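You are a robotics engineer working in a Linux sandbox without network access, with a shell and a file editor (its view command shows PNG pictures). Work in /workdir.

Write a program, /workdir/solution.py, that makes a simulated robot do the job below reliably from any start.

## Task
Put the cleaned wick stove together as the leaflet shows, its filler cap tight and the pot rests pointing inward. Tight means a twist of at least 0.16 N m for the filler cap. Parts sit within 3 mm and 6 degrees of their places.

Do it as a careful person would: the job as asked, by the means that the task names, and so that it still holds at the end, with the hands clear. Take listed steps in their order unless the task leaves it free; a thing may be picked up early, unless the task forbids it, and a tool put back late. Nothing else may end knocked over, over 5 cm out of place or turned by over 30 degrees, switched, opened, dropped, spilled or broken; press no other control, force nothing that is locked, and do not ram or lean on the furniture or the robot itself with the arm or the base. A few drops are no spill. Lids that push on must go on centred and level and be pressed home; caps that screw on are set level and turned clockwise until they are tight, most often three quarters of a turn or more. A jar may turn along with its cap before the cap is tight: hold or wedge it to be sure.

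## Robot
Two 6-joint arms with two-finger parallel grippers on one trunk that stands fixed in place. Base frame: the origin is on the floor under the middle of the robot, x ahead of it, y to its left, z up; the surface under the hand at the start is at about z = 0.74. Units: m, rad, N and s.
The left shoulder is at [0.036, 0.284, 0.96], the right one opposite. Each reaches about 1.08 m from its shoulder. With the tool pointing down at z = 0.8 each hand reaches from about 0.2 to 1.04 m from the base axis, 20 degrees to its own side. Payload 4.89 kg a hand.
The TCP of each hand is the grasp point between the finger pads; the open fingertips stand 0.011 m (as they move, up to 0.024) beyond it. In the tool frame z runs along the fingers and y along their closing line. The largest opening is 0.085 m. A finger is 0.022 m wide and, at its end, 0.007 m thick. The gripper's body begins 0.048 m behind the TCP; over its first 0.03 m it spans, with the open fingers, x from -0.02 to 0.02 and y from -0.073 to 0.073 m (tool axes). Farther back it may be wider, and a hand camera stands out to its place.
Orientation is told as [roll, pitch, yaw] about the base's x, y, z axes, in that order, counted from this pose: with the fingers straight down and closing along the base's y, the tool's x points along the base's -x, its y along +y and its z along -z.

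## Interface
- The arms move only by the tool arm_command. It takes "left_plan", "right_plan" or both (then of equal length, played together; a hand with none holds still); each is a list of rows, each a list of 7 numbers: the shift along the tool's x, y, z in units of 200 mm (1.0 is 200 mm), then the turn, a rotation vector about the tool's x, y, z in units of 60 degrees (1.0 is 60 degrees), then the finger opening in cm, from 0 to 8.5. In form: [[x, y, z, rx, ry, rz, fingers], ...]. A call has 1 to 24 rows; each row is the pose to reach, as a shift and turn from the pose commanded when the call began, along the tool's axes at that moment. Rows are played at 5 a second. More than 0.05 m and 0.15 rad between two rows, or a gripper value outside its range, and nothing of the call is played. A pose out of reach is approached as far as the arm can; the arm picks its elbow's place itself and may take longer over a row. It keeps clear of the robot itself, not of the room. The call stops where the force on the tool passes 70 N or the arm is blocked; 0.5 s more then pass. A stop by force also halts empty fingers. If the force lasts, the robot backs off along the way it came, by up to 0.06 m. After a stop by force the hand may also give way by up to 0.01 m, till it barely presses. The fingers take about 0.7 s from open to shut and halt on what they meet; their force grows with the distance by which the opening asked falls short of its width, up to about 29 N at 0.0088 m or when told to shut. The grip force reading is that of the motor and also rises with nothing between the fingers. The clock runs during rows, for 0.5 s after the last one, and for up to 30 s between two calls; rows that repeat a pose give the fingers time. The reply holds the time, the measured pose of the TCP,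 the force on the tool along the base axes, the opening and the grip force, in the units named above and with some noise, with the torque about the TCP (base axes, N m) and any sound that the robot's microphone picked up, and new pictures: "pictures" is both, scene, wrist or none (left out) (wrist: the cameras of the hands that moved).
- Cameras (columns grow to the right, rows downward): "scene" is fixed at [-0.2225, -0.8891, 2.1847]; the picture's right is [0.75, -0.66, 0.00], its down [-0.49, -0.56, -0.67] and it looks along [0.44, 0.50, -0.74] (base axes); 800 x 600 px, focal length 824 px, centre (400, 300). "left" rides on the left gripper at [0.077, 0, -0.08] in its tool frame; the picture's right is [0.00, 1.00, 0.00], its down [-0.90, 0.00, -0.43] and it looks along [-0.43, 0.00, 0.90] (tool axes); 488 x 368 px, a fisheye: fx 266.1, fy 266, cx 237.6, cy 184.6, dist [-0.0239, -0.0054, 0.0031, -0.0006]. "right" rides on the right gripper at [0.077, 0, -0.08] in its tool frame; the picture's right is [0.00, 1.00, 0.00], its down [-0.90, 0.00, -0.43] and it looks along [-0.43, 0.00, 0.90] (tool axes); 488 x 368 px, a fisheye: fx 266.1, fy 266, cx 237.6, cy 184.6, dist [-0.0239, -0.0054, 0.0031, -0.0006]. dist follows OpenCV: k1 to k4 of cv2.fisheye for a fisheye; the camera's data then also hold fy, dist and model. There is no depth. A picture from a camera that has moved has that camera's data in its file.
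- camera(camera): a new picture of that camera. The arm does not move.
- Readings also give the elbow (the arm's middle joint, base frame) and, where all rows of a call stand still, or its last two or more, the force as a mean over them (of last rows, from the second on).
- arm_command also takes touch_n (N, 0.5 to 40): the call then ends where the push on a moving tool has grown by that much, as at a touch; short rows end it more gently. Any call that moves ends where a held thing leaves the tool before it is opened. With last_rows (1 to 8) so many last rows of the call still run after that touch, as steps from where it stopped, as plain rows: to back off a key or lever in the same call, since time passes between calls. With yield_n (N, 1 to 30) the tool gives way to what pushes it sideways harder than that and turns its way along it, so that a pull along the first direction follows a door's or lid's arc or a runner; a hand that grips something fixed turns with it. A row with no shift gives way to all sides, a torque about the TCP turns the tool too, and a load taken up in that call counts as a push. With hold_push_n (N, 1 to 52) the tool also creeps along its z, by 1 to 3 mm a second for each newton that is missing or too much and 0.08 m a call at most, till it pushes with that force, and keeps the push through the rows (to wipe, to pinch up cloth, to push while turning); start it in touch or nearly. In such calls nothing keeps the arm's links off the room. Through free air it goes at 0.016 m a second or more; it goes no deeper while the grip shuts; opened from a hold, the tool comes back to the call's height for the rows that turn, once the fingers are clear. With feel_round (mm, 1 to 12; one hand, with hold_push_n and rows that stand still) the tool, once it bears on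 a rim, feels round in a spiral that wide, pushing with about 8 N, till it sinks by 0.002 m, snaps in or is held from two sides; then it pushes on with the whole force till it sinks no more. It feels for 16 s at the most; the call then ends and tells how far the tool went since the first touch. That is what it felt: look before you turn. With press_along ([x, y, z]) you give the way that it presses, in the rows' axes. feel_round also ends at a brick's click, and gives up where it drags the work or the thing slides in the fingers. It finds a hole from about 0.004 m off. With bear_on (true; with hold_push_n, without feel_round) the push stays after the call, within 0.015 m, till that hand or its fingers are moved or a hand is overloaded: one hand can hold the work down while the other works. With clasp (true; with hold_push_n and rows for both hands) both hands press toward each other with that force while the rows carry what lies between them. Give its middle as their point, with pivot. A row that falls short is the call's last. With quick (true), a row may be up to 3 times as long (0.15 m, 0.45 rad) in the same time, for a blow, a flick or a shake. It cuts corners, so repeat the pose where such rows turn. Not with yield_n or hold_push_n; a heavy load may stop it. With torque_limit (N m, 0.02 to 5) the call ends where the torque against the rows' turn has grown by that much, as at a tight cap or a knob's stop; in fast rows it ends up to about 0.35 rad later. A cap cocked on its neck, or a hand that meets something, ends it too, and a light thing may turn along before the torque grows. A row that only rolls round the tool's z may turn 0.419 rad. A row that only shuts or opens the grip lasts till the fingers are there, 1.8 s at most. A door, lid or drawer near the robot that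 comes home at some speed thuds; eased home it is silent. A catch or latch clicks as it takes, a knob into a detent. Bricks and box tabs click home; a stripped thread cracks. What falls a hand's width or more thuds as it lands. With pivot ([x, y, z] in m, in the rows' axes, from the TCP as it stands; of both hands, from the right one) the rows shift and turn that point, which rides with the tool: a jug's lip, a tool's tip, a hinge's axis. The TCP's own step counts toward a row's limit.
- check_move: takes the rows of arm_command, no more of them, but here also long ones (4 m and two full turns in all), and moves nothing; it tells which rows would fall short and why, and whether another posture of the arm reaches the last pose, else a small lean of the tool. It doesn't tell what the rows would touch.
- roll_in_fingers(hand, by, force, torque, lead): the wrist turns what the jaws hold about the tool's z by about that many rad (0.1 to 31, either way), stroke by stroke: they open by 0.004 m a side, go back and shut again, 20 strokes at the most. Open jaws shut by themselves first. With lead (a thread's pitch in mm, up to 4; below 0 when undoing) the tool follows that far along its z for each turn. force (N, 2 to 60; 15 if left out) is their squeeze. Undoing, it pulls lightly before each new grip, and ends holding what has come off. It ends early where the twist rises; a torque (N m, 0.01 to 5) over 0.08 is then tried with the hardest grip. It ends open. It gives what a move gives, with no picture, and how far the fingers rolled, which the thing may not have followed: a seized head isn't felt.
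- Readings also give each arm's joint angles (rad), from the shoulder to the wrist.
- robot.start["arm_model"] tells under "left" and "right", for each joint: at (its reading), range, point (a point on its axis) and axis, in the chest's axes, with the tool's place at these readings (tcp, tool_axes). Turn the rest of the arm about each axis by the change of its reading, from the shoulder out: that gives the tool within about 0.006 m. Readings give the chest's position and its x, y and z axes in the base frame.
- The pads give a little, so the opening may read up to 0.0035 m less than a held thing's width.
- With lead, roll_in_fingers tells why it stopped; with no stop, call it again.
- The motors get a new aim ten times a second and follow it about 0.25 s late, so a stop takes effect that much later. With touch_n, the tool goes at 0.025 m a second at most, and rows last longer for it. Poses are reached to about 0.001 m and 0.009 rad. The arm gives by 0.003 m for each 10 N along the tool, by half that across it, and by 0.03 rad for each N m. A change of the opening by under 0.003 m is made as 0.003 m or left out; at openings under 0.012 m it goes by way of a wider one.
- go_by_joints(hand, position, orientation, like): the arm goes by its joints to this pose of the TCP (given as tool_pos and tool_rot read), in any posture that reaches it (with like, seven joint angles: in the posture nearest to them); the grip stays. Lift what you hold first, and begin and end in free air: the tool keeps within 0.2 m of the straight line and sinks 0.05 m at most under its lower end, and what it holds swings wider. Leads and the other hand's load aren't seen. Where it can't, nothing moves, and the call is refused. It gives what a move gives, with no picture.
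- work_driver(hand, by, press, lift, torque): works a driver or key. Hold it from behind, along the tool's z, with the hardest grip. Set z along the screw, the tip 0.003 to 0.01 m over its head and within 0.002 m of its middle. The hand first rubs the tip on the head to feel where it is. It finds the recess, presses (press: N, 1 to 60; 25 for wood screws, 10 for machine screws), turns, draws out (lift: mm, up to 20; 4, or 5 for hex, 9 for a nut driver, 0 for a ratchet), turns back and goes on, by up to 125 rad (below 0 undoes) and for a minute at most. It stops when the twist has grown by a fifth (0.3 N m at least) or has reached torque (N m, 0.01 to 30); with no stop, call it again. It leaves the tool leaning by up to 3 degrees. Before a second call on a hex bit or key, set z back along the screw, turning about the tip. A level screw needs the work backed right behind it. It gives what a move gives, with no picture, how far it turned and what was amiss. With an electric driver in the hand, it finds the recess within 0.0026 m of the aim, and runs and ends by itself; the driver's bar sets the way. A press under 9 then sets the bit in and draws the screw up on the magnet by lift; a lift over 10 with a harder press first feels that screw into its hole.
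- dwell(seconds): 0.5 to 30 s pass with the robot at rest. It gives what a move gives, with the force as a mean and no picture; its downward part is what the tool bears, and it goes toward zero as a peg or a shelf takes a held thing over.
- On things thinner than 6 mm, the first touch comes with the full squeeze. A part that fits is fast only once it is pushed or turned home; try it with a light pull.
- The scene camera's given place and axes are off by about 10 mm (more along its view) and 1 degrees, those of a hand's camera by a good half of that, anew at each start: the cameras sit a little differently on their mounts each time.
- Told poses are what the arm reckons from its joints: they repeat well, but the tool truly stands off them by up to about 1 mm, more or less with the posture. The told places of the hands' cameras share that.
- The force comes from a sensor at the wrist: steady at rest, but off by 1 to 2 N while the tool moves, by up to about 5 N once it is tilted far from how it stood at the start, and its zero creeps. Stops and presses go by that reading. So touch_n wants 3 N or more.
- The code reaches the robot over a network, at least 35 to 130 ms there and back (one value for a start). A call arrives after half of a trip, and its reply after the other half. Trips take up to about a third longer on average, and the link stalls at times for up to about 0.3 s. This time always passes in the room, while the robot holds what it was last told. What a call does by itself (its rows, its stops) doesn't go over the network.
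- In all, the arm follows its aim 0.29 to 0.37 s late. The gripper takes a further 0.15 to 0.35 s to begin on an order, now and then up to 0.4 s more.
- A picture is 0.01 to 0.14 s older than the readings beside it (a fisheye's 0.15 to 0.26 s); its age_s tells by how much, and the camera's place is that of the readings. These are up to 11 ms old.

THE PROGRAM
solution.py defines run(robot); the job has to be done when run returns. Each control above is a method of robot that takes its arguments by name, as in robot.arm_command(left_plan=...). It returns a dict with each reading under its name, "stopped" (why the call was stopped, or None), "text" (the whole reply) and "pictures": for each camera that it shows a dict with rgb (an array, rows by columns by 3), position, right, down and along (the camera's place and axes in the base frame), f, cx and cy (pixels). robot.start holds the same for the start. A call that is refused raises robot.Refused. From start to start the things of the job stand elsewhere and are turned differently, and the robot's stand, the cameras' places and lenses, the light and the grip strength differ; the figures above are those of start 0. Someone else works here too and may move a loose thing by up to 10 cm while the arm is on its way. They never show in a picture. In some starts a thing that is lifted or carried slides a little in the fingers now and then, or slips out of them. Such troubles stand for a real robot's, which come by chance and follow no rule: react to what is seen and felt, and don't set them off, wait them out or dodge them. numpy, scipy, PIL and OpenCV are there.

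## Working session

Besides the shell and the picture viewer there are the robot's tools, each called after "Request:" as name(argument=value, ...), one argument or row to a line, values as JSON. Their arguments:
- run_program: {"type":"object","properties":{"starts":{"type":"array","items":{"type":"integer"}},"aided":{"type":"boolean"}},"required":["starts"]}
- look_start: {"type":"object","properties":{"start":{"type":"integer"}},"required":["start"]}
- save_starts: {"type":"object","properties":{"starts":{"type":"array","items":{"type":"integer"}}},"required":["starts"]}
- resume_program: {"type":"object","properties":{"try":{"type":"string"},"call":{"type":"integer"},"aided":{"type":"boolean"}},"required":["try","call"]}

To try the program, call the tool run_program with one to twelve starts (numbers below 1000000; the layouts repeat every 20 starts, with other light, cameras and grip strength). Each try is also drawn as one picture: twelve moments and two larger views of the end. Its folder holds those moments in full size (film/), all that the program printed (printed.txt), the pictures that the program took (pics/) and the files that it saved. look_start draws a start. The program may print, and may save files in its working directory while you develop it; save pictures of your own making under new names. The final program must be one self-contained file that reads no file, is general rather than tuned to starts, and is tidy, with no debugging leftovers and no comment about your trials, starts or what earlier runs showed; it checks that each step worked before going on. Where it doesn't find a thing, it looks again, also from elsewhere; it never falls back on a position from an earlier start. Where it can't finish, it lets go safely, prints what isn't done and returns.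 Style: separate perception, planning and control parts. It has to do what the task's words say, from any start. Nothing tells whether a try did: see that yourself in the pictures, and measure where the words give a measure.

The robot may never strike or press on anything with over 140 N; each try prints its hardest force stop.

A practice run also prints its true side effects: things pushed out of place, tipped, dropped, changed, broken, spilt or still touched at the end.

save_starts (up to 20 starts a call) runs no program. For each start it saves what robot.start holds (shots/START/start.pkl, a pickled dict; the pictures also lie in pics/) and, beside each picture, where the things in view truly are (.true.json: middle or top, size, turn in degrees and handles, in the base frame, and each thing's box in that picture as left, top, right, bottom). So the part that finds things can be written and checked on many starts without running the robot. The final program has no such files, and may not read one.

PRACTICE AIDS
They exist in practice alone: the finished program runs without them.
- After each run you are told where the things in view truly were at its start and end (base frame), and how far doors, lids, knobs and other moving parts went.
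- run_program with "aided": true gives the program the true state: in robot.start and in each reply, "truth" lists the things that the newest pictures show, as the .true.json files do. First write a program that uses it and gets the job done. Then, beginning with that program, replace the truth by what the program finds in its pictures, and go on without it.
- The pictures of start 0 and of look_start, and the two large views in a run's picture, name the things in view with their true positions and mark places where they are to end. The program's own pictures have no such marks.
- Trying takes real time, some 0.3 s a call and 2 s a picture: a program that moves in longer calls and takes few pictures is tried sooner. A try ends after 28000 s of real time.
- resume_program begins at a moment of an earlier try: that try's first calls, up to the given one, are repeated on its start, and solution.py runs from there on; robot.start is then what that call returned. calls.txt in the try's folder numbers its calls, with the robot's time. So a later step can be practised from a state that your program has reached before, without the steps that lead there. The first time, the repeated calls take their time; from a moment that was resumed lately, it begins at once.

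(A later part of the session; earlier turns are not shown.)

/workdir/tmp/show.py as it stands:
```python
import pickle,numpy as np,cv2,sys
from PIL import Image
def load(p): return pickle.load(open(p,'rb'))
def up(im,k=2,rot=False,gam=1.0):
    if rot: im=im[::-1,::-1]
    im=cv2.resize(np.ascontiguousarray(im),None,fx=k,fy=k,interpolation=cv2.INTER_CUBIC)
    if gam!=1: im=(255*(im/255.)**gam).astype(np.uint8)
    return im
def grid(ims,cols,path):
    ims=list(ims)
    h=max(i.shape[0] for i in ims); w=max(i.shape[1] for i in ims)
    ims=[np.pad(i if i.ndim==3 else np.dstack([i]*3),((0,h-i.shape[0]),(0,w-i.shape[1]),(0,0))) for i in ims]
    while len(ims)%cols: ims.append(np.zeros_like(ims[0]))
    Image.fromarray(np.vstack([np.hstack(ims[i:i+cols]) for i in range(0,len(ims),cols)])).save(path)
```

```bash
cd /workdir; cat runs/015_start0/notes.txt | head -100; wc -l src/*; cat tmp/mk.sh tmp/hooks.py tmp/dev.py
```

```text
  32.6 c16 p6       rate calibrate_camera stove tank [611.4 -13.5 741.4  -0.    0.    0.1] 0.77
  32.6 c16 p6       rate calibrate_camera stove tank [611.4 -13.5 741.4  -0.    0.    0.1] 0.68
  32.6 c16 p6       rate calibrate_camera stove tank [611.4 -13.5 741.4  -0.    0.    0.1] 0.72
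  32.6 c16 p6       rate calibrate_camera stove tank [611.4 -13.5 741.4  -0.    0.    0.1] 0.70
  32.6 c16 p6       rate calibrate_camera stove tank [611.4 -13.5 741.4  -0.    0.    0.1] 0.75
  32.6 c16 p6       rate calibrate_camera stove tank [611.4 -13.5 741.4  -0.    0.    0.1] 0.73
  45.9 c24 p10       rate confirm stove tank [611.3 -13.2 740.9  -0.    0.    0.1] 0.65
  45.9 c24 p10       rate follow_tank stove tank [611.3 -13.2 740.9  -0.    0.    0.1] 0.65
  45.9 c24 p10   found top plate [604.8 326.9 745.4   0.    0.    9.9] 0.70
  45.9 c24 p10   found tray [612.6 296.3 737.1  -0.   -0.    1.8] 0.66
  45.9 c24 p10   found tray [634.  287.  746.6   0.    0.   91.9] 0.43
  45.9 c24 p10   found pot rest [545.4 184.7 743.3  -0.   -0.    1.9] 0.69
  45.9 c24 p10   found pot rest [627.5 187.3 743.7  -0.    0.    1.4] 0.66
  45.9 c24 p10   found pot rest [709.1 190.  744.5  -0.   -0.    1.3] 0.65
  81.2 c37 p16       rate calibrate_camera stove tank [612.3 -13.8 740.3  -0.    0.    0.2] 0.85
  81.2 c37 p16       rate calibrate_camera stove tank [612.3 -13.8 740.3  -0.    0.    0.2] 0.81
  81.2 c37 p16       rate calibrate_camera stove tank [612.3 -13.8 740.3  -0.    0.    0.2] 0.84
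  81.2 c37 p16       rate calibrate_camera stove tank [612.3 -13.8 740.3  -0.    0.    0.2] 0.80
  81.2 c37 p16       rate calibrate_camera stove tank [612.3 -13.8 740.3  -0.    0.    0.2] 0.81
  81.2 c37 p16       rate calibrate_camera stove tank [612.3 -13.8 740.3  -0.    0.    0.2] 0.82
  94.6 c45 p20       rate confirm stove tank [611.7 -13.9 740.5  -0.    0.    0.2] 0.75
  94.6 c45 p20       rate follow_tank stove tank [611.7 -13.9 740.5  -0.    0.    0.2] 0.75
  94.6 c45 p20       rate confirm top plate [604.6 326.7 745.4   0.3   0.3  10. ] 0.69
  94.6 c45 p20       rate confirm tray [612.8 296.9 737.7   0.1  -0.9   1.7] 0.84
  94.6 c45 p20       rate confirm tray [633.1 280.6 746.2   0.7  -2.8  91. ] 0.51
  94.6 c45 p20       rate confirm pot rest [545.8 185.9 743.5   0.    0.1   2.2] 0.71
  94.6 c45 p20       rate confirm pot rest [627.5 188.  743.7   0.1  -0.    1.7] 0.68
  94.6 c45 p20       rate confirm pot rest [709.2 190.5 744.6   0.1  -0.1   1.9] 0.68
  94.6 c45 p20   found heat shield [ 661.4 -383.3  743.4    0.     0.     0. ] 0.73
  94.6 c45 p20   found large burner sleeve [ 666.  -239.   744.6   -0.     0.     0. ] 0.82
  94.6 c45 p20   found small burner sleeve [ 533.9 -221.   744.2   -0.    -0.    -0. ] 0.80
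  94.6 c45 p20   found flame spreader [ 394.9 -270.4  738.6   -0.     0.     0. ] 0.65
  94.6 c45 p20   found filler cap [ 526.4 -426.7  743.6   -0.    -0.     0. ] 0.81
  94.6 c45 p20 plan filler cap right [ 526.4 -426.7  768.1   -0.    -0.   -15. ] 0.03
 100.8 c47 p21       rate confirm heat shield [ 660.9 -383.   743.6   -0.1   -0.     0. ] 0.75
 100.8 c47 p21       rate confirm large burner sleeve [ 665.4 -239.1  744.8   -0.1   -0.1   -0. ] 0.80
 100.8 c47 p21       rate confirm small burner sleeve [ 533.4 -221.1  744.2   -0.1   -0.     0. ] 0.87
 100.8 c47 p21       rate confirm flame spreader [ 394.3 -270.1  738.6   -0.    -0.    -0. ] 0.70
 100.8 c47 p21       rate confirm filler cap [ 525.7 -426.2  743.5   -0.    -0.1    0. ] 0.74
 109.7 c50 p22       rate confirm filler cap [ 526.1 -426.2  743.7   -0.1   -0.2    0. ] 0.59
 117.8 c55 p23       rate follow_held filler cap [ 525.5 -426.5  764.2    0.2    0.3    0. ] 0.68
 122.4 c57 p24       rate follow_held filler cap [511.  -14.6 985.9   1.   -0.2  14.9] 0.58
 122.4 c57 p24       rate confirm stove tank [612.  -13.6 740.5  -0.    0.    0.2] 0.82
 122.4 c57 p24       rate follow_tank stove tank [612.  -13.6 740.5  -0.    0.    0.2] 0.82
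 131.6 c61 p25       rate follow_held filler cap [510.7 -13.7 836.9  -0.3  -0.3  15.4] 0.65
 131.6 c61 p25       rate confirm stove tank [610.2 -13.6 740.3  -0.    0.    0.1] 0.41
 131.6 c61 p25       rate follow_tank stove tank [509.2 131.4 740.3  -0.    0.  -62.9] 0.33
 131.6 c61 p25       rate follow_tank stove tank [612.  -13.6 740.6  -0.    0.    0.2] 0.39
 131.6 c61 p25 SETBACK the tank isn't where it was
 148.5 c65 p25    stop right [420.4  -9.5 764.6  -0.5  -0.4   0.4] w 33.20 F [0.1 0.  1.6] Tz -0.01 stopped in row 3 (right hand): the force on the tool changed by as much as was asked; the  []
 165.9 c74 p28       rate confirm stove tank [611.2 -13.5 741.1  -0.   -0.    0.1] 0.69
 165.9 c74 p28       rate follow_tank stove tank [611.2 -13.5 741.1  -0.   -0.    0.1] 0.69
 165.9 c74 p28       rate confirm top plate [604.5 327.  745.3   0.3   0.3  10. ] 0.64
 165.9 c74 p28       rate confirm tray [612.1 296.8 737.9  -0.2  -0.9   1.6] 0.77
 165.9 c74 p28       rate confirm tray [629.3 282.9 746.2   2.   -3.1  92.4] 0.50
 165.9 c74 p28       rate confirm pot rest [545.4 185.6 743.5   0.4   0.2   2.1] 0.65
 165.9 c74 p28       rate confirm pot rest [627.8 188.2 743.7   0.5   0.1   2.4] 0.63
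 165.9 c74 p28       rate confirm pot rest [709.4 190.8 744.5   0.6  -0.1   2.6] 0.64
 165.9 c74 p28       rate confirm heat shield [ 661.3 -384.8  743.6   -0.3   -0.     0. ] 0.72
 165.9 c74 p28       rate confirm large burner sleeve [ 665.7 -239.7  745.3   -0.1   -0.1   -0. ] 0.73
 165.9 c74 p28       rate confirm small burner sleeve [ 533.6 -221.9  744.6   -0.4   -0.2   -0. ] 0.71
 165.9 c74 p28       rate confirm flame spreader [ 393.8 -271.6  738.8    0.3    0.    -0. ] 0.74
 165.9 c74 p28       rate confirm filler cap [419.  -10.  740.2   0.   -0.1  15.4] 0.80
 165.9 c74 p28 plan filler cap right [418.9 -10.  764.7   0.   -0.1  15.4] 0.04
 175.8 c77 p29       rate confirm pot rest [546.6 185.7 743.6   0.4   0.2   2.2] 0.66
 175.8 c77 p29       rate confirm heat shield [ 661.3 -383.4  743.4   -0.2    0.1    0. ] 0.77
 175.8 c77 p29       rate confirm large burner sleeve [ 665.8 -238.5  745.1   -0.2   -0.     0. ] 0.78
 175.8 c77 p29       rate confirm small burner sleeve [ 534.6 -220.8  744.5   -0.3   -0.2   -0. ] 0.74
 175.8 c77 p29       rate confirm flame spreader [ 395.7 -271.1  738.6    0.5    0.2   -0. ] 0.65
 175.8 c77 p29       rate confirm filler cap [420.4 -10.  740.2   0.   -0.1  15.4] 0.65
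 175.8 c77 p29       rate confirm stove tank [612.2 -13.6 741.   -0.   -0.    0.1] 0.78
 175.8 c77 p29       rate follow_tank stove tank [612.2 -13.6 741.   -0.   -0.    0.1] 0.78
 185.4 c80 p30       rate confirm filler cap [420.  -10.  740.2   0.1  -0.1  15.4] 0.57
 193.7 c85 p31       rate follow_held filler cap [420.4 -10.4 759.6  -0.1   0.2  15.4] 0.67
 196.7 c87 p32       rate follow_held filler cap [510.  -13.9 986.   -0.   -0.4   0.2] 0.65
 196.7 c87 p32       rate confirm stove tank [611.9 -13.6 741.   -0.   -0.    0.2] 0.81
 196.7 c87 p32       rate follow_tank stove tank [611.9 -13.6 741.   -0.   -0.    0.2] 0.81
 205.9 c91 p33       rate follow_held filler cap [510.4 -14.3 838.    0.1   0.4   0.2] 0.67
 205.9 c91 p33       rate confirm stove tank [610.1 -13.8 740.8  -0.   -0.    0.3] 0.42
 205.9 c91 p33       rate follow_tank stove tank [529.  128.5 741.   -0.    0.  153.2] 0.18
 205.9 c91 p33       rate follow_tank stove tank [611.9 -13.6 741.   -0.   -0.    0.2] 0.41
 205.9 c91 p33 SETBACK the tank isn't where it was
 222.9 c95 p33    stop right [419.2 -10.  764.6  -0.1   0.9   0.2] w 34.00 F [ 1.2 -0.6  0.6] Tz -0.02 stopped in row 3 (right hand): the force on the tool changed by as much as was asked; the  []
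 234.9 c103 p36       rate confirm stove tank [612.4 -13.7 740.2  -0.    0.    0.2] 0.79
 234.9 c103 p36       rate follow_tank stove tank [612.4 -13.7 740.2  -0.    0.    0.2] 0.79
 234.9 c103 p36       rate confirm top plate [605.2 326.4 744.9  -0.    0.2  10. ] 0.67
 234.9 c103 p36       rate confirm tray [613.  296.  738.    0.1  -0.8   1.7] 0.86
 234.9 c103 p36       rate confirm tray [631.7 282.1 746.1   1.8  -4.4  91.8] 0.47
 234.9 c103 p36       rate confirm pot rest [546.2 185.1 743.5   0.7   0.1   2.1] 0.75
 234.9 c103 p36       rate confirm pot rest [628.  188.  743.6   0.8   0.1   2.3] 0.73
 234.9 c103 p36       rate confirm pot rest [710.  190.6 744.4   0.9  -0.1   2.6] 0.71
 234.9 c103 p36       rate confirm heat shield [ 661.8 -383.1  743.1    0.1    0.     0. ] 0.76
 234.9 c103 p36       rate confirm large burner sleeve [ 666.5 -239.   744.3   -0.1    0.1    0. ] 0.83
 234.9 c103 p36       rate confirm small burner sleeve [ 534.9 -221.   743.9   -0.1   -0.2   -0. ] 0.71
 234.9 c103 p36       rate confirm flame spreader [ 395.3 -271.   738.7    0.5    0.2   -0. ] 0.71
 234.9 c103 p36       rate confirm filler cap [419.7 -10.6 740.   -0.1   0.4   0.2] 0.84
 234.9 c103 p36 plan filler cap right [419.9 -10.6 764.4  -0.1   0.4  15.2] 0.04
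 239.4 c105 p37       rate confirm tray [614.3 295.3 738.    0.5  -0.6   0.7] 0.66
 239.4 c105 p37       rate confirm pot rest [546.5 185.5 743.5   0.7   0.    2.2] 0.66
 239.4 c105 p37       rate confirm heat shield [ 661.5 -383.4  743.2   -0.     0.     0. ] 0.79
  131 src/a_head.py
  142 src/b_shapes.py
  229 src/c_fit.py
  113 src/d_search.py
  100 src/d_world.py
   48 src/e_a_paths.py
  133 src/e_b_plan.py
   94 src/f_arm.py
  299 src/g_job.py
 1289 total
#!/bin/bash
cd /workdir; cat src/[a-x]_*.py tmp/hooks.py $1 > solution.py; python3 -m pyflakes solution.py 2>/dev/null | grep -v redefinition; python3 -c "import solution"


# ---- development hooks ----
import pickle, sys, traceback, inspect
LOG=[]; NOTES=[]; CUR={}
np.set_printoptions(precision=1,suppress=True,linewidth=200)
def pv(p): return np.r_[p[:3,3]*1000,Rotation.from_matrix(p[:3,:3]).as_rotvec()/DEG]
def note(*a):
    NOTES.append(f"{CUR.get('t',0):6.1f} c{CUR.get('n',0)} p{len(LOG)-1} "+' '.join('%.2f'%x if isinstance(x,float) else str(x) for x in a))
def snap():
    A=CUR.get('A')
    if A and LOG: LOG[-1]['things']=[(t.shape.name,t.pose.copy(),'arm' if isinstance(t.carrier,Arm) else 'base' if t.carrier else None) for t in A.world.things]
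_pic=Arm.picture
def _picture(self):
    snap(); CUR['n']=CUR.get('n',0)+1
    r=self.robot.camera(camera=self.side); d=r['pictures'][self.side]
    tag='/'.join(f.function for f in inspect.stack()[1:4][::-1])
    LOG.append(dict(data={k:v for k,v in d.items() if k!='rgb'},png=cv2.imencode('.png',d['rgb'])[1],tool=self.pose,opening=self.opening,mount=self.mount.pose.copy(),tag=tag,side=self.side,truth=r.get('truth')))
    return Picture(d,self.mount,self.pose,self.opening)
Arm.picture=_picture
_rd=Arm._read
def _read(self,reply):
    s=_rd(self,reply); 
    if 'pictures' in reply and reply is not self.robot.start: CUR['n']=CUR.get('n',0)+1
    CUR['t']=reply['t']
    heard=[l for l in reply['text'].split('\n') if 'heard' in l or 'short' in l]
    if s or heard: note('   stop',self.side,pv(self.pose@DOWN),'w',self.opening*1000,'F',self.force,'Tz',float(self.torque[2]),(s or '')[:90],heard)
    return s
Arm._read=_read
_ini=Assembler.__init__
def _init(self,robot): _ini(self,robot); CUR['A']=self
Assembler.__init__=_init
_rat=World.rating
def _rating(self,thing,pictures):
    r=_rat(self,thing,pictures); f=inspect.stack()[1].function
    note('      rate',f,thing.shape.name,pv(thing.pose),r); return r
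World.rating=_rating
_fm=World.find_missing
def _find(self,*a,**k):
    n=len(self.things); _fm(self,*a,**k)
    for t in self.things[n:]: note('  found',t.shape.name,pv(t.pose),agreement(t,a[0],self.things))
World.find_missing=_find
_sb=Setback.__init__
def _sbi(self,m): Exception.__init__(self,m); note('SETBACK',m)
Setback.__init__=_sbi
_run=run
def run(robot):
    try: _run(robot)
    finally:
        snap(); pickle.dump(LOG,open('log.pkl','wb')); open('notes.txt','w').write('\n'.join(NOTES))
import os; os.environ['OMP_NUM_THREADS']='1'; os.environ['OPENBLAS_NUM_THREADS']='1'
import sys,glob; sys.path.insert(0,'/workdir/tmp')
from show import *
for _f in sorted(glob.glob('/workdir/src/[a-x]_*.py')): exec(compile(open(_f).read(),_f,'exec'),globals())
np.set_printoptions(precision=2,suppress=True,linewidth=160)
def toolpose(pos,rot): return frame(pos,Rotation.from_euler('xyz',rot).as_matrix()@np.diag([-1.,1,-1]))
def draw(pic,things,k=2,others=(),gam=0.7,crop=None):
    im=cv2.resize(pic.colour,None,fx=k,fy=k,interpolation=cv2.INTER_CUBIC); im=(255*np.clip(im,0,1)**(2*gam)).astype(np.uint8); allp=[]
    for t in things:
        m=EdgeMatch(t,pic,list(things)+list(others),1.5); allp.append(m.pixels)
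        for p,g,w in zip(m.pixels,m.gaps,m.weights):
            q=(p+0.5)*k-0.5; good=w>0.4 and abs(g)<1
            cv2.circle(im,(int(q[0]*16),int(q[1]*16)),16,(0,255,0) if good else (255,0,255),-1,cv2.LINE_AA,4)
    if crop and len(allp[0]):
        c=((allp[0].min(0)+allp[0].max(0))/2*k).astype(int); x=int(np.clip(c[0]-crop//2,0,max(0,im.shape[1]-crop))); y=int(np.clip(c[1]-crop//2,0,max(0,im.shape[0]-crop)))
        im=im[y:y+crop,x:x+crop]
    return np.ascontiguousarray(im[::-1,::-1])
def pv(p): return np.r_[p[:3,3]*1000,Rotation.from_matrix(p[:3,:3]).as_rotvec()/DEG]
SHAPES={s.name:s for s in (TANK,PLATE,REST,TRAY,SMALL,LARGE,SHIELD,SPREADER,CAP)}
class Log:
    def __init__(self,run,start=None):
        self.dir=glob.glob(f'/workdir/runs/{run:03d}_start{"*" if start is None else start}')[0]; self.L=load(self.dir+'/log.pkl')
    def __len__(self): return len(self.L)
    def __getitem__(self,i):
        e=self.L[i]; M=Mount(); M.pose=e['mount']; d=dict(e['data'])
        if 'png' in e: d['rgb']=cv2.imdecode(e['png'],1)
        p=Picture(d,M,e['tool'],e['opening']); p.rgb=d['rgb']; p.e=e; p.i=i
        p.things=[Thing(SHAPES[t[0]],t[1]) for t in e.get('things',[])]; return p
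logpics=Log
def lab(im,t): im=np.ascontiguousarray(im); cv2.putText(im,str(t),(5,im.shape[0]-8),0,0.6,(255,255,0),2); return im

def sheet(run,start,idx,k=1,cols=3,marks=True,path='/workdir/tmp/a.png'):
    L=Log(run,start); ims=[]
    for i in idx:
        p=L[i]; im=draw(p,p.things,k) if marks and p.things else up(p.rgb,k,True,0.75); ims.append(lab(im,f"{i} {p.e['tag'][-40:]}"))
    grid(ims,cols,path)
```

```bash
cd /workdir; cat src/a_head.py src/b_shapes.py src/c_fit.py
```

```text
"""Assembles the wick stove in the leaflet's order with the two hand cameras as the only eyes."""
import itertools

import cv2
import numpy as np
from scipy.spatial.transform import Rotation

MM = 0.001
DEG = np.pi / 180
UP = np.array([0.0, 0.0, 1.0])


# ======================================================================================
# Geometry
# ======================================================================================

def frame(position=(0, 0, 0), axes=np.eye(3)):
    pose = np.eye(4)
    pose[:3, :3], pose[:3, 3] = axes, position
    return pose


def turn(vector):
    return Rotation.from_rotvec(np.array(vector, float)).as_matrix()


def turn_between(start, goal):
    """Rotation vector, in the base's axes, that takes one pose's axes to another's."""
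    return Rotation.from_matrix(goal[:3, :3] @ start[:3, :3].T).as_rotvec()


def upright(position, yaw=0.0):
    return frame(position, turn(UP * yaw))


def inverse(pose):
    return frame(-pose[:3, :3].T @ pose[:3, 3], pose[:3, :3].T)


def apply(pose, points):
    return np.asarray(points) @ pose[:3, :3].T + pose[:3, 3]


def shifted(pose, shift):
    return frame(pose[:3, 3] + shift, pose[:3, :3])


def nudged(pose, step):
    """The pose shifted by step[:3] and turned about its own origin by step[3:]."""
    return frame(pose[:3, 3] + step[:3], turn(step[3:]) @ pose[:3, :3])


def offset(start, goal):
    return np.r_[goal[:3, 3] - start[:3, 3], turn_between(start, goal)]


def yaw_of(pose):
    return np.arctan2(pose[1, 0], pose[0, 0])


def tilt_of(pose):
    return np.arccos(np.clip(pose[2, 2], -1, 1))


def heading(angle):
    angle = np.asarray(angle, float)
    return np.stack([np.cos(angle), np.sin(angle), np.zeros_like(angle)], -1)


def wrapped(angle, period=2 * np.pi):
    return (angle + period / 2) % period - period / 2


def unit(vectors):
    return vectors / (np.linalg.norm(vectors, axis=-1, keepdims=True) + 1e-12)


def span(low, high, start, step):
    """Where along the lines start + t * step a coordinate lies between low and high."""
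    step = np.where(np.abs(step) < 1e-9, 1e-9, step)
    a, b = (low - start) / step, (high - start) / step
    return np.minimum(a, b), np.maximum(a, b)


class Tube:
    """An upright hollow or solid cylinder; sizes in mm."""

    def __init__(self, inner, outer, bottom, top, at=(0, 0)):
        self.inner, self.outer, self.bottom, self.top = (v * MM for v in (inner, outer, bottom, top))
        self.at = np.array(at[:2]) * MM

    def _within(self, radius, start, step):
        start, step = start[:, :2] - self.at, step[:, :2]
        square = (step ** 2).sum(1) + 1e-12
        middle = -(start * step).sum(1) / square
        half = middle ** 2 - ((start ** 2).sum(1) - radius ** 2) / square
        half = np.where(half > 0, np.sqrt(np.abs(half)), -1e3)
        return middle - half, middle + half

    def cuts(self, start, step, margin):
        """Which of the segments from start to start + step pass through the body."""
        enter, leave = span(self.bottom - margin, self.top + margin, start[:, 2], step[:, 2])
        near, far = self._within(self.outer + margin, start, step)
        enter, leave = np.maximum(np.maximum(enter, near), 0), np.minimum(np.minimum(leave, far), 1)
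        if not self.inner:
            return enter < leave
        near, far = self._within(self.inner - margin, start, step)
        return (enter < leave) & ~((near <= enter) & (leave <= far))

    def distance(self, points):
        radius = np.linalg.norm(points[:, :2] - self.at, axis=1)
        across = np.maximum(radius - self.outer, self.inner - radius if self.inner else -1)
        along = np.maximum(points[:, 2] - self.top, self.bottom - points[:, 2])
        return np.hypot(np.maximum(across, 0), np.maximum(along, 0)) + np.minimum(np.maximum(across, along), 0)


class Box:
    """A box between two corners; sizes in mm."""

    def __init__(self, corner, opposite):
        self.low, self.high = np.minimum(corner, opposite) * MM, np.maximum(corner, opposite) * MM

    def cuts(self, start, step, margin):
        enter, leave = span(self.low - margin, self.high + margin, start, step)
        return np.maximum(enter.max(1), 0) < np.minimum(leave.min(1), 1)

    def distance(self, points):
        outside = np.maximum(self.low - points, points - self.high)
        return np.linalg.norm(np.maximum(outside, 0), axis=1) + np.minimum(outside.max(1), 0)


# ======================================================================================
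# The parts and the hand
# ======================================================================================

def ring(radius, height, at=(0, 0), count=None):
    """Points and tangents of a level circle; sizes in mm."""
    count = count or int(np.clip(2.2 * radius, 14, 110))
    angles = (np.arange(count) + 0.5) * 2 * np.pi / count
    return (heading(angles) * radius + [at[0], at[1], height]) * MM, heading(angles + np.pi / 2)


def line(start, end, pitch=2.5):
    """Points and tangents of a straight edge, short of its corners; sizes in mm."""
    start, end = np.array(start, float), np.array(end, float)
    count = max(int(np.linalg.norm(end - start) / pitch), 2)
    points = np.linspace(start, end, count + 2)[1:-1]
    return points * MM, np.tile(unit(end - start), (count, 1))


def flanks(radius, bottom, top, at=(0, 0), count=8):
    """Points on the axis of an upright cylinder and its radius: its outline depends on the eye."""
    axis = np.linspace([at[0], at[1], bottom], [at[0], at[1], top], count + 2)[1:-1]
    return np.c_[axis, np.full(count, radius)] * MM


class Shape:
    """A rigid thing: the bodies that fill it and the edges that a camera can see on it.

    The origin lies at its foot. It looks the same after a turn by period; a round one has none.
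    The core of a small thing is a few points well inside it, in mm.
    """

    def __init__(self, name, bodies, edges, cylinders=(), period=0.0, core=()):
        self.name, self.bodies, self.period, self.core = name, bodies, period, np.array(core) * MM
        self.points = np.vstack([points for points, _ in edges])
        self.tangents = np.vstack([tangents for _, tangents in edges])
        self.cylinders = np.vstack(cylinders) if cylinders else np.zeros((0, 4))
        self.radius = np.hypot(*self.points[:, :2].T).max()

    def edges(self, eye):
        """Points and tangents of all edges as seen from eye, in the shape's own frame."""
        axis, radius = self.cylinders[:, :3], self.cylinders[:, 3]
        to_eye = eye - axis
        bearing = np.arctan2(to_eye[:, 1], to_eye[:, 0])
        spread = np.arccos(np.minimum(radius / (np.hypot(to_eye[:, 0], to_eye[:, 1]) + 1e-9), 1))
        sides = [axis + radius[:, None] * heading(bearing + sign * spread) for sign in (-1, 1)]
        return np.vstack([self.points] + sides), np.vstack([self.tangents, np.tile(UP, (2 * len(axis), 1))])

    def hides(self, points, eye, margin):
        step = eye - points
        start = points + unit(step) * MM
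        return np.any([body.cuts(start, step, margin) for body in self.bodies], axis=0)

    def distance(self, points):
        return np.min([body.distance(points) for body in self.bodies], axis=0)


def sleeve(name, inner, outer, height):
    return Shape(name, [Tube(inner, outer, 0, height)],
                 [ring(outer, height), ring(inner, height), ring(outer, 0), ring(inner, 0)],
                 [flanks(outer, 0, height, count=14)])


def tank_shape():
    bodies = [Tube(0, 121, 0, 58), Tube(0, 68.8, 107, 109.5), Tube(0, 22, 109, 118.5),
              Tube(39.5, 42, 109, 116), Tube(57.5, 61, 109, 116), Tube(0, 12.4, 58, 84, NECK)]
    edges = [ring(69.1, 109.6), ring(21.9, 118.9), ring(57.2, 116.8), ring(39.4, 116.6), ring(10.1, 84.2, NECK, 36)]
    cylinders = [flanks(12.5, 62, 82, NECK, 6)]
    for at in POSTS:
        bodies += [Tube(0, 5.8, 58, 189, at), Tube(0, 8.8, 189, 192, at), Tube(0, 3.3, 192, 205, at)]
        edges.append(ring(8.9, 191.8, at, 24))
        cylinders.append(flanks(5.85, 62, 186, at, 20))
    return Shape("stove tank", bodies, edges, cylinders, 360 * DEG)


def plate_shape():
    bodies = [Tube(52, 98, 0, 1), Tube(95.6, 99.2, 0, 13.7)] + [Tube(0, 2.9, 1, 14, at) for at in PEGS]
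    edges = [ring(51.5, 0.8), ring(99.4, 13.8), ring(95.5, 13.8)]
    for at in POSTS:
        bodies.append(Tube(4.2, 10.6, 0, 6.7, at))
        edges += [ring(10.7, 6.8, at, 24), ring(4.1, 6.8, at)]
    return Shape("top plate", bodies, edges + [ring(1.6, 16, at, 10) for at in PEGS],
                 [flanks(3, 3, 13, at, 3) for at in PEGS], 120 * DEG)


def rest_shape():
    """The origin lies under the middle between the two holes; the nose points along -x."""
    end, side, top, tip, cheek = 18.4, 6.9, 26, -42.2, 5
    edges = [line((end, -side, z), (end, side, z)) for z in (0, top)]
    edges += [line((tip, -cheek, z), (tip, cheek, z)) for z in (top - 4, top)]
    edges += [line((-end, -side, 0), (-end, side, 0)), ring(3.7, top, (-10.5, 0)), ring(3.7, top, (10.5, 0))]
    for y, nose in ((-side, -cheek), (side, cheek)):
        edges += [line((-end, y, z), (end, y, z)) for z in (0, top)]
        edges += [line((x, y, 0), (x, y, top)) for x in (-end, end)]
        edges += [line((tip, nose, top), (-end, nose, top)), line((tip, nose, top - 4), (-end, nose, top - 13))]
    bodies = [Box((-end, -side, 0), (end, side, top)), Box((tip, -cheek, 22), (-end, cheek, top)),
              Box((-30, -cheek, 17.5), (-end, cheek, top))]
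    return Shape("pot rest", bodies, edges, period=360 * DEG, core=[(x, 0, 21) for x in range(-32, 17, 8)])


def tray_shape():
    """Only the rim, which may stand in a finger's way."""
    x, y, top = 135, 150, 14
    bodies, edges = [], []
    for side in (-1, 1):
        bodies += [Box((side * x, -y, 0), (side * (x - 7), y, top)), Box((-x, side * y, 0), (x, side * (y - 7), top))]
        edges += [line((side * x, 15 - y, top), (side * x, y - 15, top), 6),
                  line((15 - x, side * y, top), (x - 15, side * y, top), 6)]
    return Shape("tray", bodies, edges, period=180 * DEG)


NECK = (-100.9, 0)
POSTS = [108 * heading(angle * DEG) for angle in (0, 120, 240)]
PEGS = [radius * heading(angle * DEG) for angle in (60, 180, 300) for radius in (63, 84)]
TANK, PLATE, REST, TRAY = tank_shape(), plate_shape(), rest_shape(), tray_shape()
SMALL = sleeve("small burner sleeve", 25.3, 28.5, 80)
LARGE = sleeve("large burner sleeve", 44.4, 47.5, 80)
SHIELD = sleeve("heat shield", 63.0, 66.4, 78)
SPREADER = Shape("flame spreader", [Tube(0, 24, 0, 7), Tube(0, 29, 7, 9), Tube(0, 7.8, 9, 25)],
                 [ring(29, 9.2), ring(5.5, 27)], [flanks(7.8, 10, 25, count=5)],
                 core=20 * heading(np.arange(6)) + 6 * UP)
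CAP = Shape("filler cap", [Tube(0, 17, 0, 14), Tube(0, 15, 14, 16)],
            [ring(15, 16.3), ring(17.2, 0)], [flanks(17.2, 0, 14, count=5)],
            core=10 * heading(np.arange(6)) + 9 * UP)


def finger_reach(opening):
    """How far the fingertips stand beyond the TCP."""
    return np.interp(opening, [0, 0.015, 0.03, 0.06, 0.085], [0.024, 0.024, 0.023, 0.019, 0.011])


def hand_bodies(opening):
    """Boxes that enclose the fingers and the gripper, in the tool frame."""
    half, tip = opening / 2 / MM, finger_reach(opening) / MM
    bodies = [Box((-19, -73, -85), (19, 73, tip - 62))]
    for side in (-1, 1):
        bodies += [Box((-11, side * half, tip - 38), (11, side * (half + 7), tip)),
                   Box((-8, side * half, tip - 38), (8, side * (half + 13), tip - 6)),
                   Box((-19, side * (half - 3), tip - 62), (19, side * (half + 36), tip - 37))]
    return bodies


# ======================================================================================
# Perception
# ======================================================================================

class Mount:
    """How a hand camera truly sits, relative to the place that the robot tells."""

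    def __init__(self):
        self.pose = np.eye(4)


class Picture:
    """A fisheye picture of a hand camera, with the state of that hand."""

    def __init__(self, data, mount, tool, opening):
        self.mount, self.tool, self.opening = mount, tool, opening
        axes = np.column_stack([data["right"], data["down"], data["along"]])
        self.told = frame(data["position"], Rotation.from_matrix(axes).as_matrix())
        self.focal = np.array([data["f"], data.get("fy", data["f"])])
        self.centre = np.array([data["cx"], data["cy"]])
        self.distortion = np.r_[np.asarray(data.get("dist", np.zeros(4)))[::-1], 1.0]
        self.colour = cv2.GaussianBlur(np.sqrt(np.asarray(data["rgb"], np.float32) / 255 + 0.02), (0, 0), 0.7)
        self.size = np.array(self.colour.shape[1::-1])
        self.hand = hand_bodies(opening)

    @property
    def pose(self):
        return self.told @ self.mount.pose

    @property
    def eye(self):
        return self.pose[:3, 3]

    def project(self, points):
        local = apply(inverse(self.pose), points)
        across = np.hypot(local[..., 0], local[..., 1]) + 1e-12
        angle = np.arctan2(across, local[..., 2])
        scale = angle * np.polyval(self.distortion, np.minimum(angle ** 2, 2.0)) / across
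        return local[..., :2] * scale[..., None] * self.focal + self.centre

    def rays(self, pixels):
        """Unit vectors, in the base's axes, toward what the pixels show."""
        plane = (pixels - self.centre) / self.focal
        angle = reach = np.linalg.norm(plane, axis=-1, keepdims=True)
        for _ in range(3):
            angle = reach / np.polyval(self.distortion, angle ** 2)
        return np.concatenate([unit(plane) * np.sin(angle), np.cos(angle)], -1) @ self.pose[:3, :3].T

    def shows(self, points):
        """Which points lie within the picture and aren't behind the hand itself."""
        pixels = self.project(points)
        inside = np.all((pixels > 5) & (pixels < self.size - 6), axis=-1)
        inside &= np.linalg.norm((pixels - self.centre) / self.focal, axis=-1) < 0.98
        start = apply(inverse(self.tool), points)
        step = apply(inverse(self.tool), self.eye) - start
        return inside & ~np.any([body.cuts(start, step, 1.5 * MM) for body in self.hand], axis=0)

    def sample(self, pixels, image=None):
        pixels = pixels.astype(np.float32)
        return cv2.remap(self.colour if image is None else image, pixels[..., 0], pixels[..., 1],
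                         cv2.INTER_LINEAR if image is None else cv2.INTER_NEAREST, borderMode=cv2.BORDER_REPLICATE)


class Thing:
    """A shape at a pose in the base frame; it may ride on a carrier, which is another thing or an arm."""

    def __init__(self, shape, pose):
        self.shape, self.carrier, self.local = shape, None, pose

    @property
    def pose(self):
        return self.carrier.pose @ self.local if self.carrier else self.local

    @pose.setter
    def pose(self, pose):
        self.local = inverse(self.carrier.pose) @ pose if self.carrier else pose

    @property
    def position(self):
        return self.pose[:3, 3]

    @property
    def outline(self):
        return apply(self.pose, self.shape.points)

    def ride(self, carrier):
        pose, self.carrier = self.pose, carrier
        self.pose = pose

    def lineage(self):
        """The thing itself and the things beneath that carry it."""
        return [self] + (self.carrier.lineage() if isinstance(self.carrier, Thing) else [])

    def hides(self, points, eye, margin):
        back = inverse(self.pose)
        return self.shape.hides(apply(back, points), apply(back, eye), margin)

    def distance(self, points):
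        return self.shape.distance(apply(inverse(self.pose), points))

    def overlaps(self, others):
        points = self.outline
        points = points[points[:, 2] >= min(points[:, 2].min() + 3 * MM, points[:, 2].max() - MM)]
        return any(np.mean(other.distance(points) < 0.5 * MM) > 0.15 for other in others if other is not self)


def may_hide(front, back, eye):
    """A quick test, seen from above, of whether a thing lies anywhere near the sight line to another."""
    sight, aside = (back.position - eye)[:2], (front.position - eye)[:2]
    nearest = sight * np.clip(aside @ sight / (sight @ sight + 1e-9), 0, 1)
    slack = 0.02 + 0.1 * (np.sin(tilt_of(front.pose)) + np.sin(tilt_of(back.pose)))
    return np.linalg.norm(aside - nearest) < front.shape.radius + back.shape.radius + slack


class EdgeMatch:
    """The visible edge points of a thing in a picture, each paired with a nearby image edge."""

    STEP = 0.5
    FAINT = 0.009

    def __init__(self, thing, picture, others, reach):
        points, tangents = thing.shape.edges(apply(inverse(thing.pose), picture.eye))
        points, tangents = apply(thing.pose, points), tangents @ thing.pose[:3, :3].T
        seen = picture.shows(points) & ~thing.hides(points, picture.eye, -0.3 * MM)
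        seen &= np.abs((unit(points - picture.eye) * tangents).sum(1)) < 0.96
        for other in others:
            if other is not thing and seen.any() and may_hide(other, thing, picture.eye):
                seen &= ~other.hides(points, picture.eye, 1.0 * MM)
        self.points = points[seen]
        self.pixels = picture.project(self.points)
        along = unit(picture.project(self.points + tangents[seen] * 1e-4) - self.pixels)
        self.normals = along[:, ::-1] * [1, -1]
        self.gaps, self.weights = np.zeros(0), np.zeros(0)
        if len(self.points):
            self._search(picture, along, reach)

    def _search(self, picture, along, reach):
        places = np.arange(-np.ceil(reach) - 1.5, np.ceil(reach) + 1.6, self.STEP)
        probes = self.pixels[:, None] + places[:, None] * self.normals[:, None]
        before, middle, after = (picture.sample(probes + k * along[:, None]) for k in (-1.5, 0, 1.5))
        profile = (before + middle + after) / 3
        slope = np.linalg.norm(profile[:, 3:] - profile[:, :-3], axis=2) / (3 * self.STEP)
        sideways = np.linalg.norm(after - before, axis=2) / 3
        places = (places[3:] + places[:-3])[1:-1] / 2
        low, peak, high = slope[:, :-2], slope[:, 1:-1], slope[:, 2:]
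        strength = np.maximum(peak - sideways[:, 2:-3], 0) * ((peak >= low) & (peak > high))
        strength = strength ** 2 / (strength ** 2 + self.FAINT ** 2) * (strength / 0.1 + 1e-9) ** 0.2
        best = np.argmax(strength * np.exp(-(places / reach) ** 2), axis=1)
        rows = np.arange(len(best))
        low, peak, high = low[rows, best], peak[rows, best], high[rows, best]
        self.gaps = places[best] + self.STEP * np.clip((high - low) / (4 * peak - 2 * low - 2 * high + 1e-9), -1, 1)
        self.weights = np.minimum(strength[rows, best], 1)

    def support(self, slack):
        """How many of the points have an image edge just where they should."""
        return float(np.sum(self.weights * np.exp(-(self.gaps / slack) ** 2)))

    def slopes(self, picture):
        """Pixels across the edge for each metre that a point moves along the base's axes."""
        moved = picture.project(self.points[:, None] + np.eye(3) * 1e-5) - self.pixels[:, None]
        return (moved * self.normals[:, None]).sum(2) / 1e-5


def freedom(across=0.0, height=0.0, tilt=0.0, yaw=0.0):
    """How far a pose may be expected to lie off its first guess."""
    return np.maximum([across, across, height, tilt, tilt, yaw], 1e-6)


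def riders(thing, scene, apart=()):
    """The thing and all that moves with it, save the things that are set apart and their riders."""
    return [thing] + [other for other in scene if other is not thing
                      and next((link for link in other.lineage() if link is thing or link in apart), None) is thing]


def fit(freedoms, pictures, scene=(), reaches=(4, 3, 2, 1.5, 1.5), mount=None):
    """Moves the things (keys of freedoms), and the mount if given, till their edges match the pictures."""
    things = sorted(freedoms, key=lambda thing: len(thing.lineage()))
    scene = things + [other for other in scene if other not in freedoms]
    guesses = [thing.pose for thing in things]
    spreads = np.concatenate([freedoms[thing] for thing in things] + [[6 * MM] * 3 + [0.7 * DEG] * 3] * bool(mount))
    for reach in reaches:
        rows, gaps, weights = [], [], []
        for index, thing in enumerate(things):
            for member, picture in itertools.product(riders(thing, scene, things), pictures):
                match = EdgeMatch(member, picture, scene, reach)
                slopes = match.slopes(picture)
                row = np.zeros((len(slopes), len(spreads)))
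                row[:, 6 * index:6 * index + 6] = np.c_[slopes, np.cross(match.points - thing.position, slopes)]
                if mount:
                    row[:, -6:] = -np.c_[slopes @ picture.told[:3, :3],
                                         np.cross(match.points - picture.eye, slopes) @ picture.told[:3, :3]]
                rows.append(row)
                gaps.append(match.gaps)
                weights.append(match.weights)
        rows, gaps, weights = np.vstack(rows) * spreads, np.concatenate(gaps), np.concatenate(weights)
        poses = [thing.pose for thing in things]
        drift = [offset(guess, pose) for guess, pose in zip(guesses, poses)]
        drift = np.concatenate(drift + ([offset(np.eye(4), mount.pose)] if mount else [])) / spreads
        step = np.zeros(len(spreads))
        for scale in (reach, reach / 2, reach / 3, reach / 3):
            trust = 0.3 * weights / (1 + ((gaps - rows @ step) / scale) ** 2)
            step = np.linalg.solve(rows.T @ (rows * trust[:, None]) + np.eye(len(step)), rows.T @ (trust * gaps) - drift)
        step *= spreads
        for index, thing in enumerate(things):
            thing.pose = nudged(poses[index], step[6 * index:6 * index + 6])
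        if mount:
            mount.pose = nudged(mount.pose, step[-6:])


def evidence(thing, pictures, scene=(), slack=1.2):
    """How many edge points of a thing and its riders are in view, and how many the pictures confirm."""
    matches = [EdgeMatch(member, picture, scene, 1.25 * slack) for member in riders(thing, scene) for picture in pictures]
    return sum(len(match.gaps) for match in matches), sum(match.support(slack) for match in matches)


def agreement(thing, pictures, scene=(), slack=1.2):
    in_view, confirmed = evidence(thing, pictures, scene, slack)
    return confirmed / (in_view + 10)


def spin(thing, pictures, scene):
    """Turns a nearly round thing about its axis to where its few marks match best."""
    start, ratings = thing.pose, []
    poses = [start @ upright((0, 0, 0), angle) for angle in np.arange(0, thing.shape.period, 3 * DEG)]
    for thing.pose in poses:
        ratings.append(agreement(thing, pictures, scene, slack=3.0))
    thing.pose = poses[int(np.argmax(ratings))]
```

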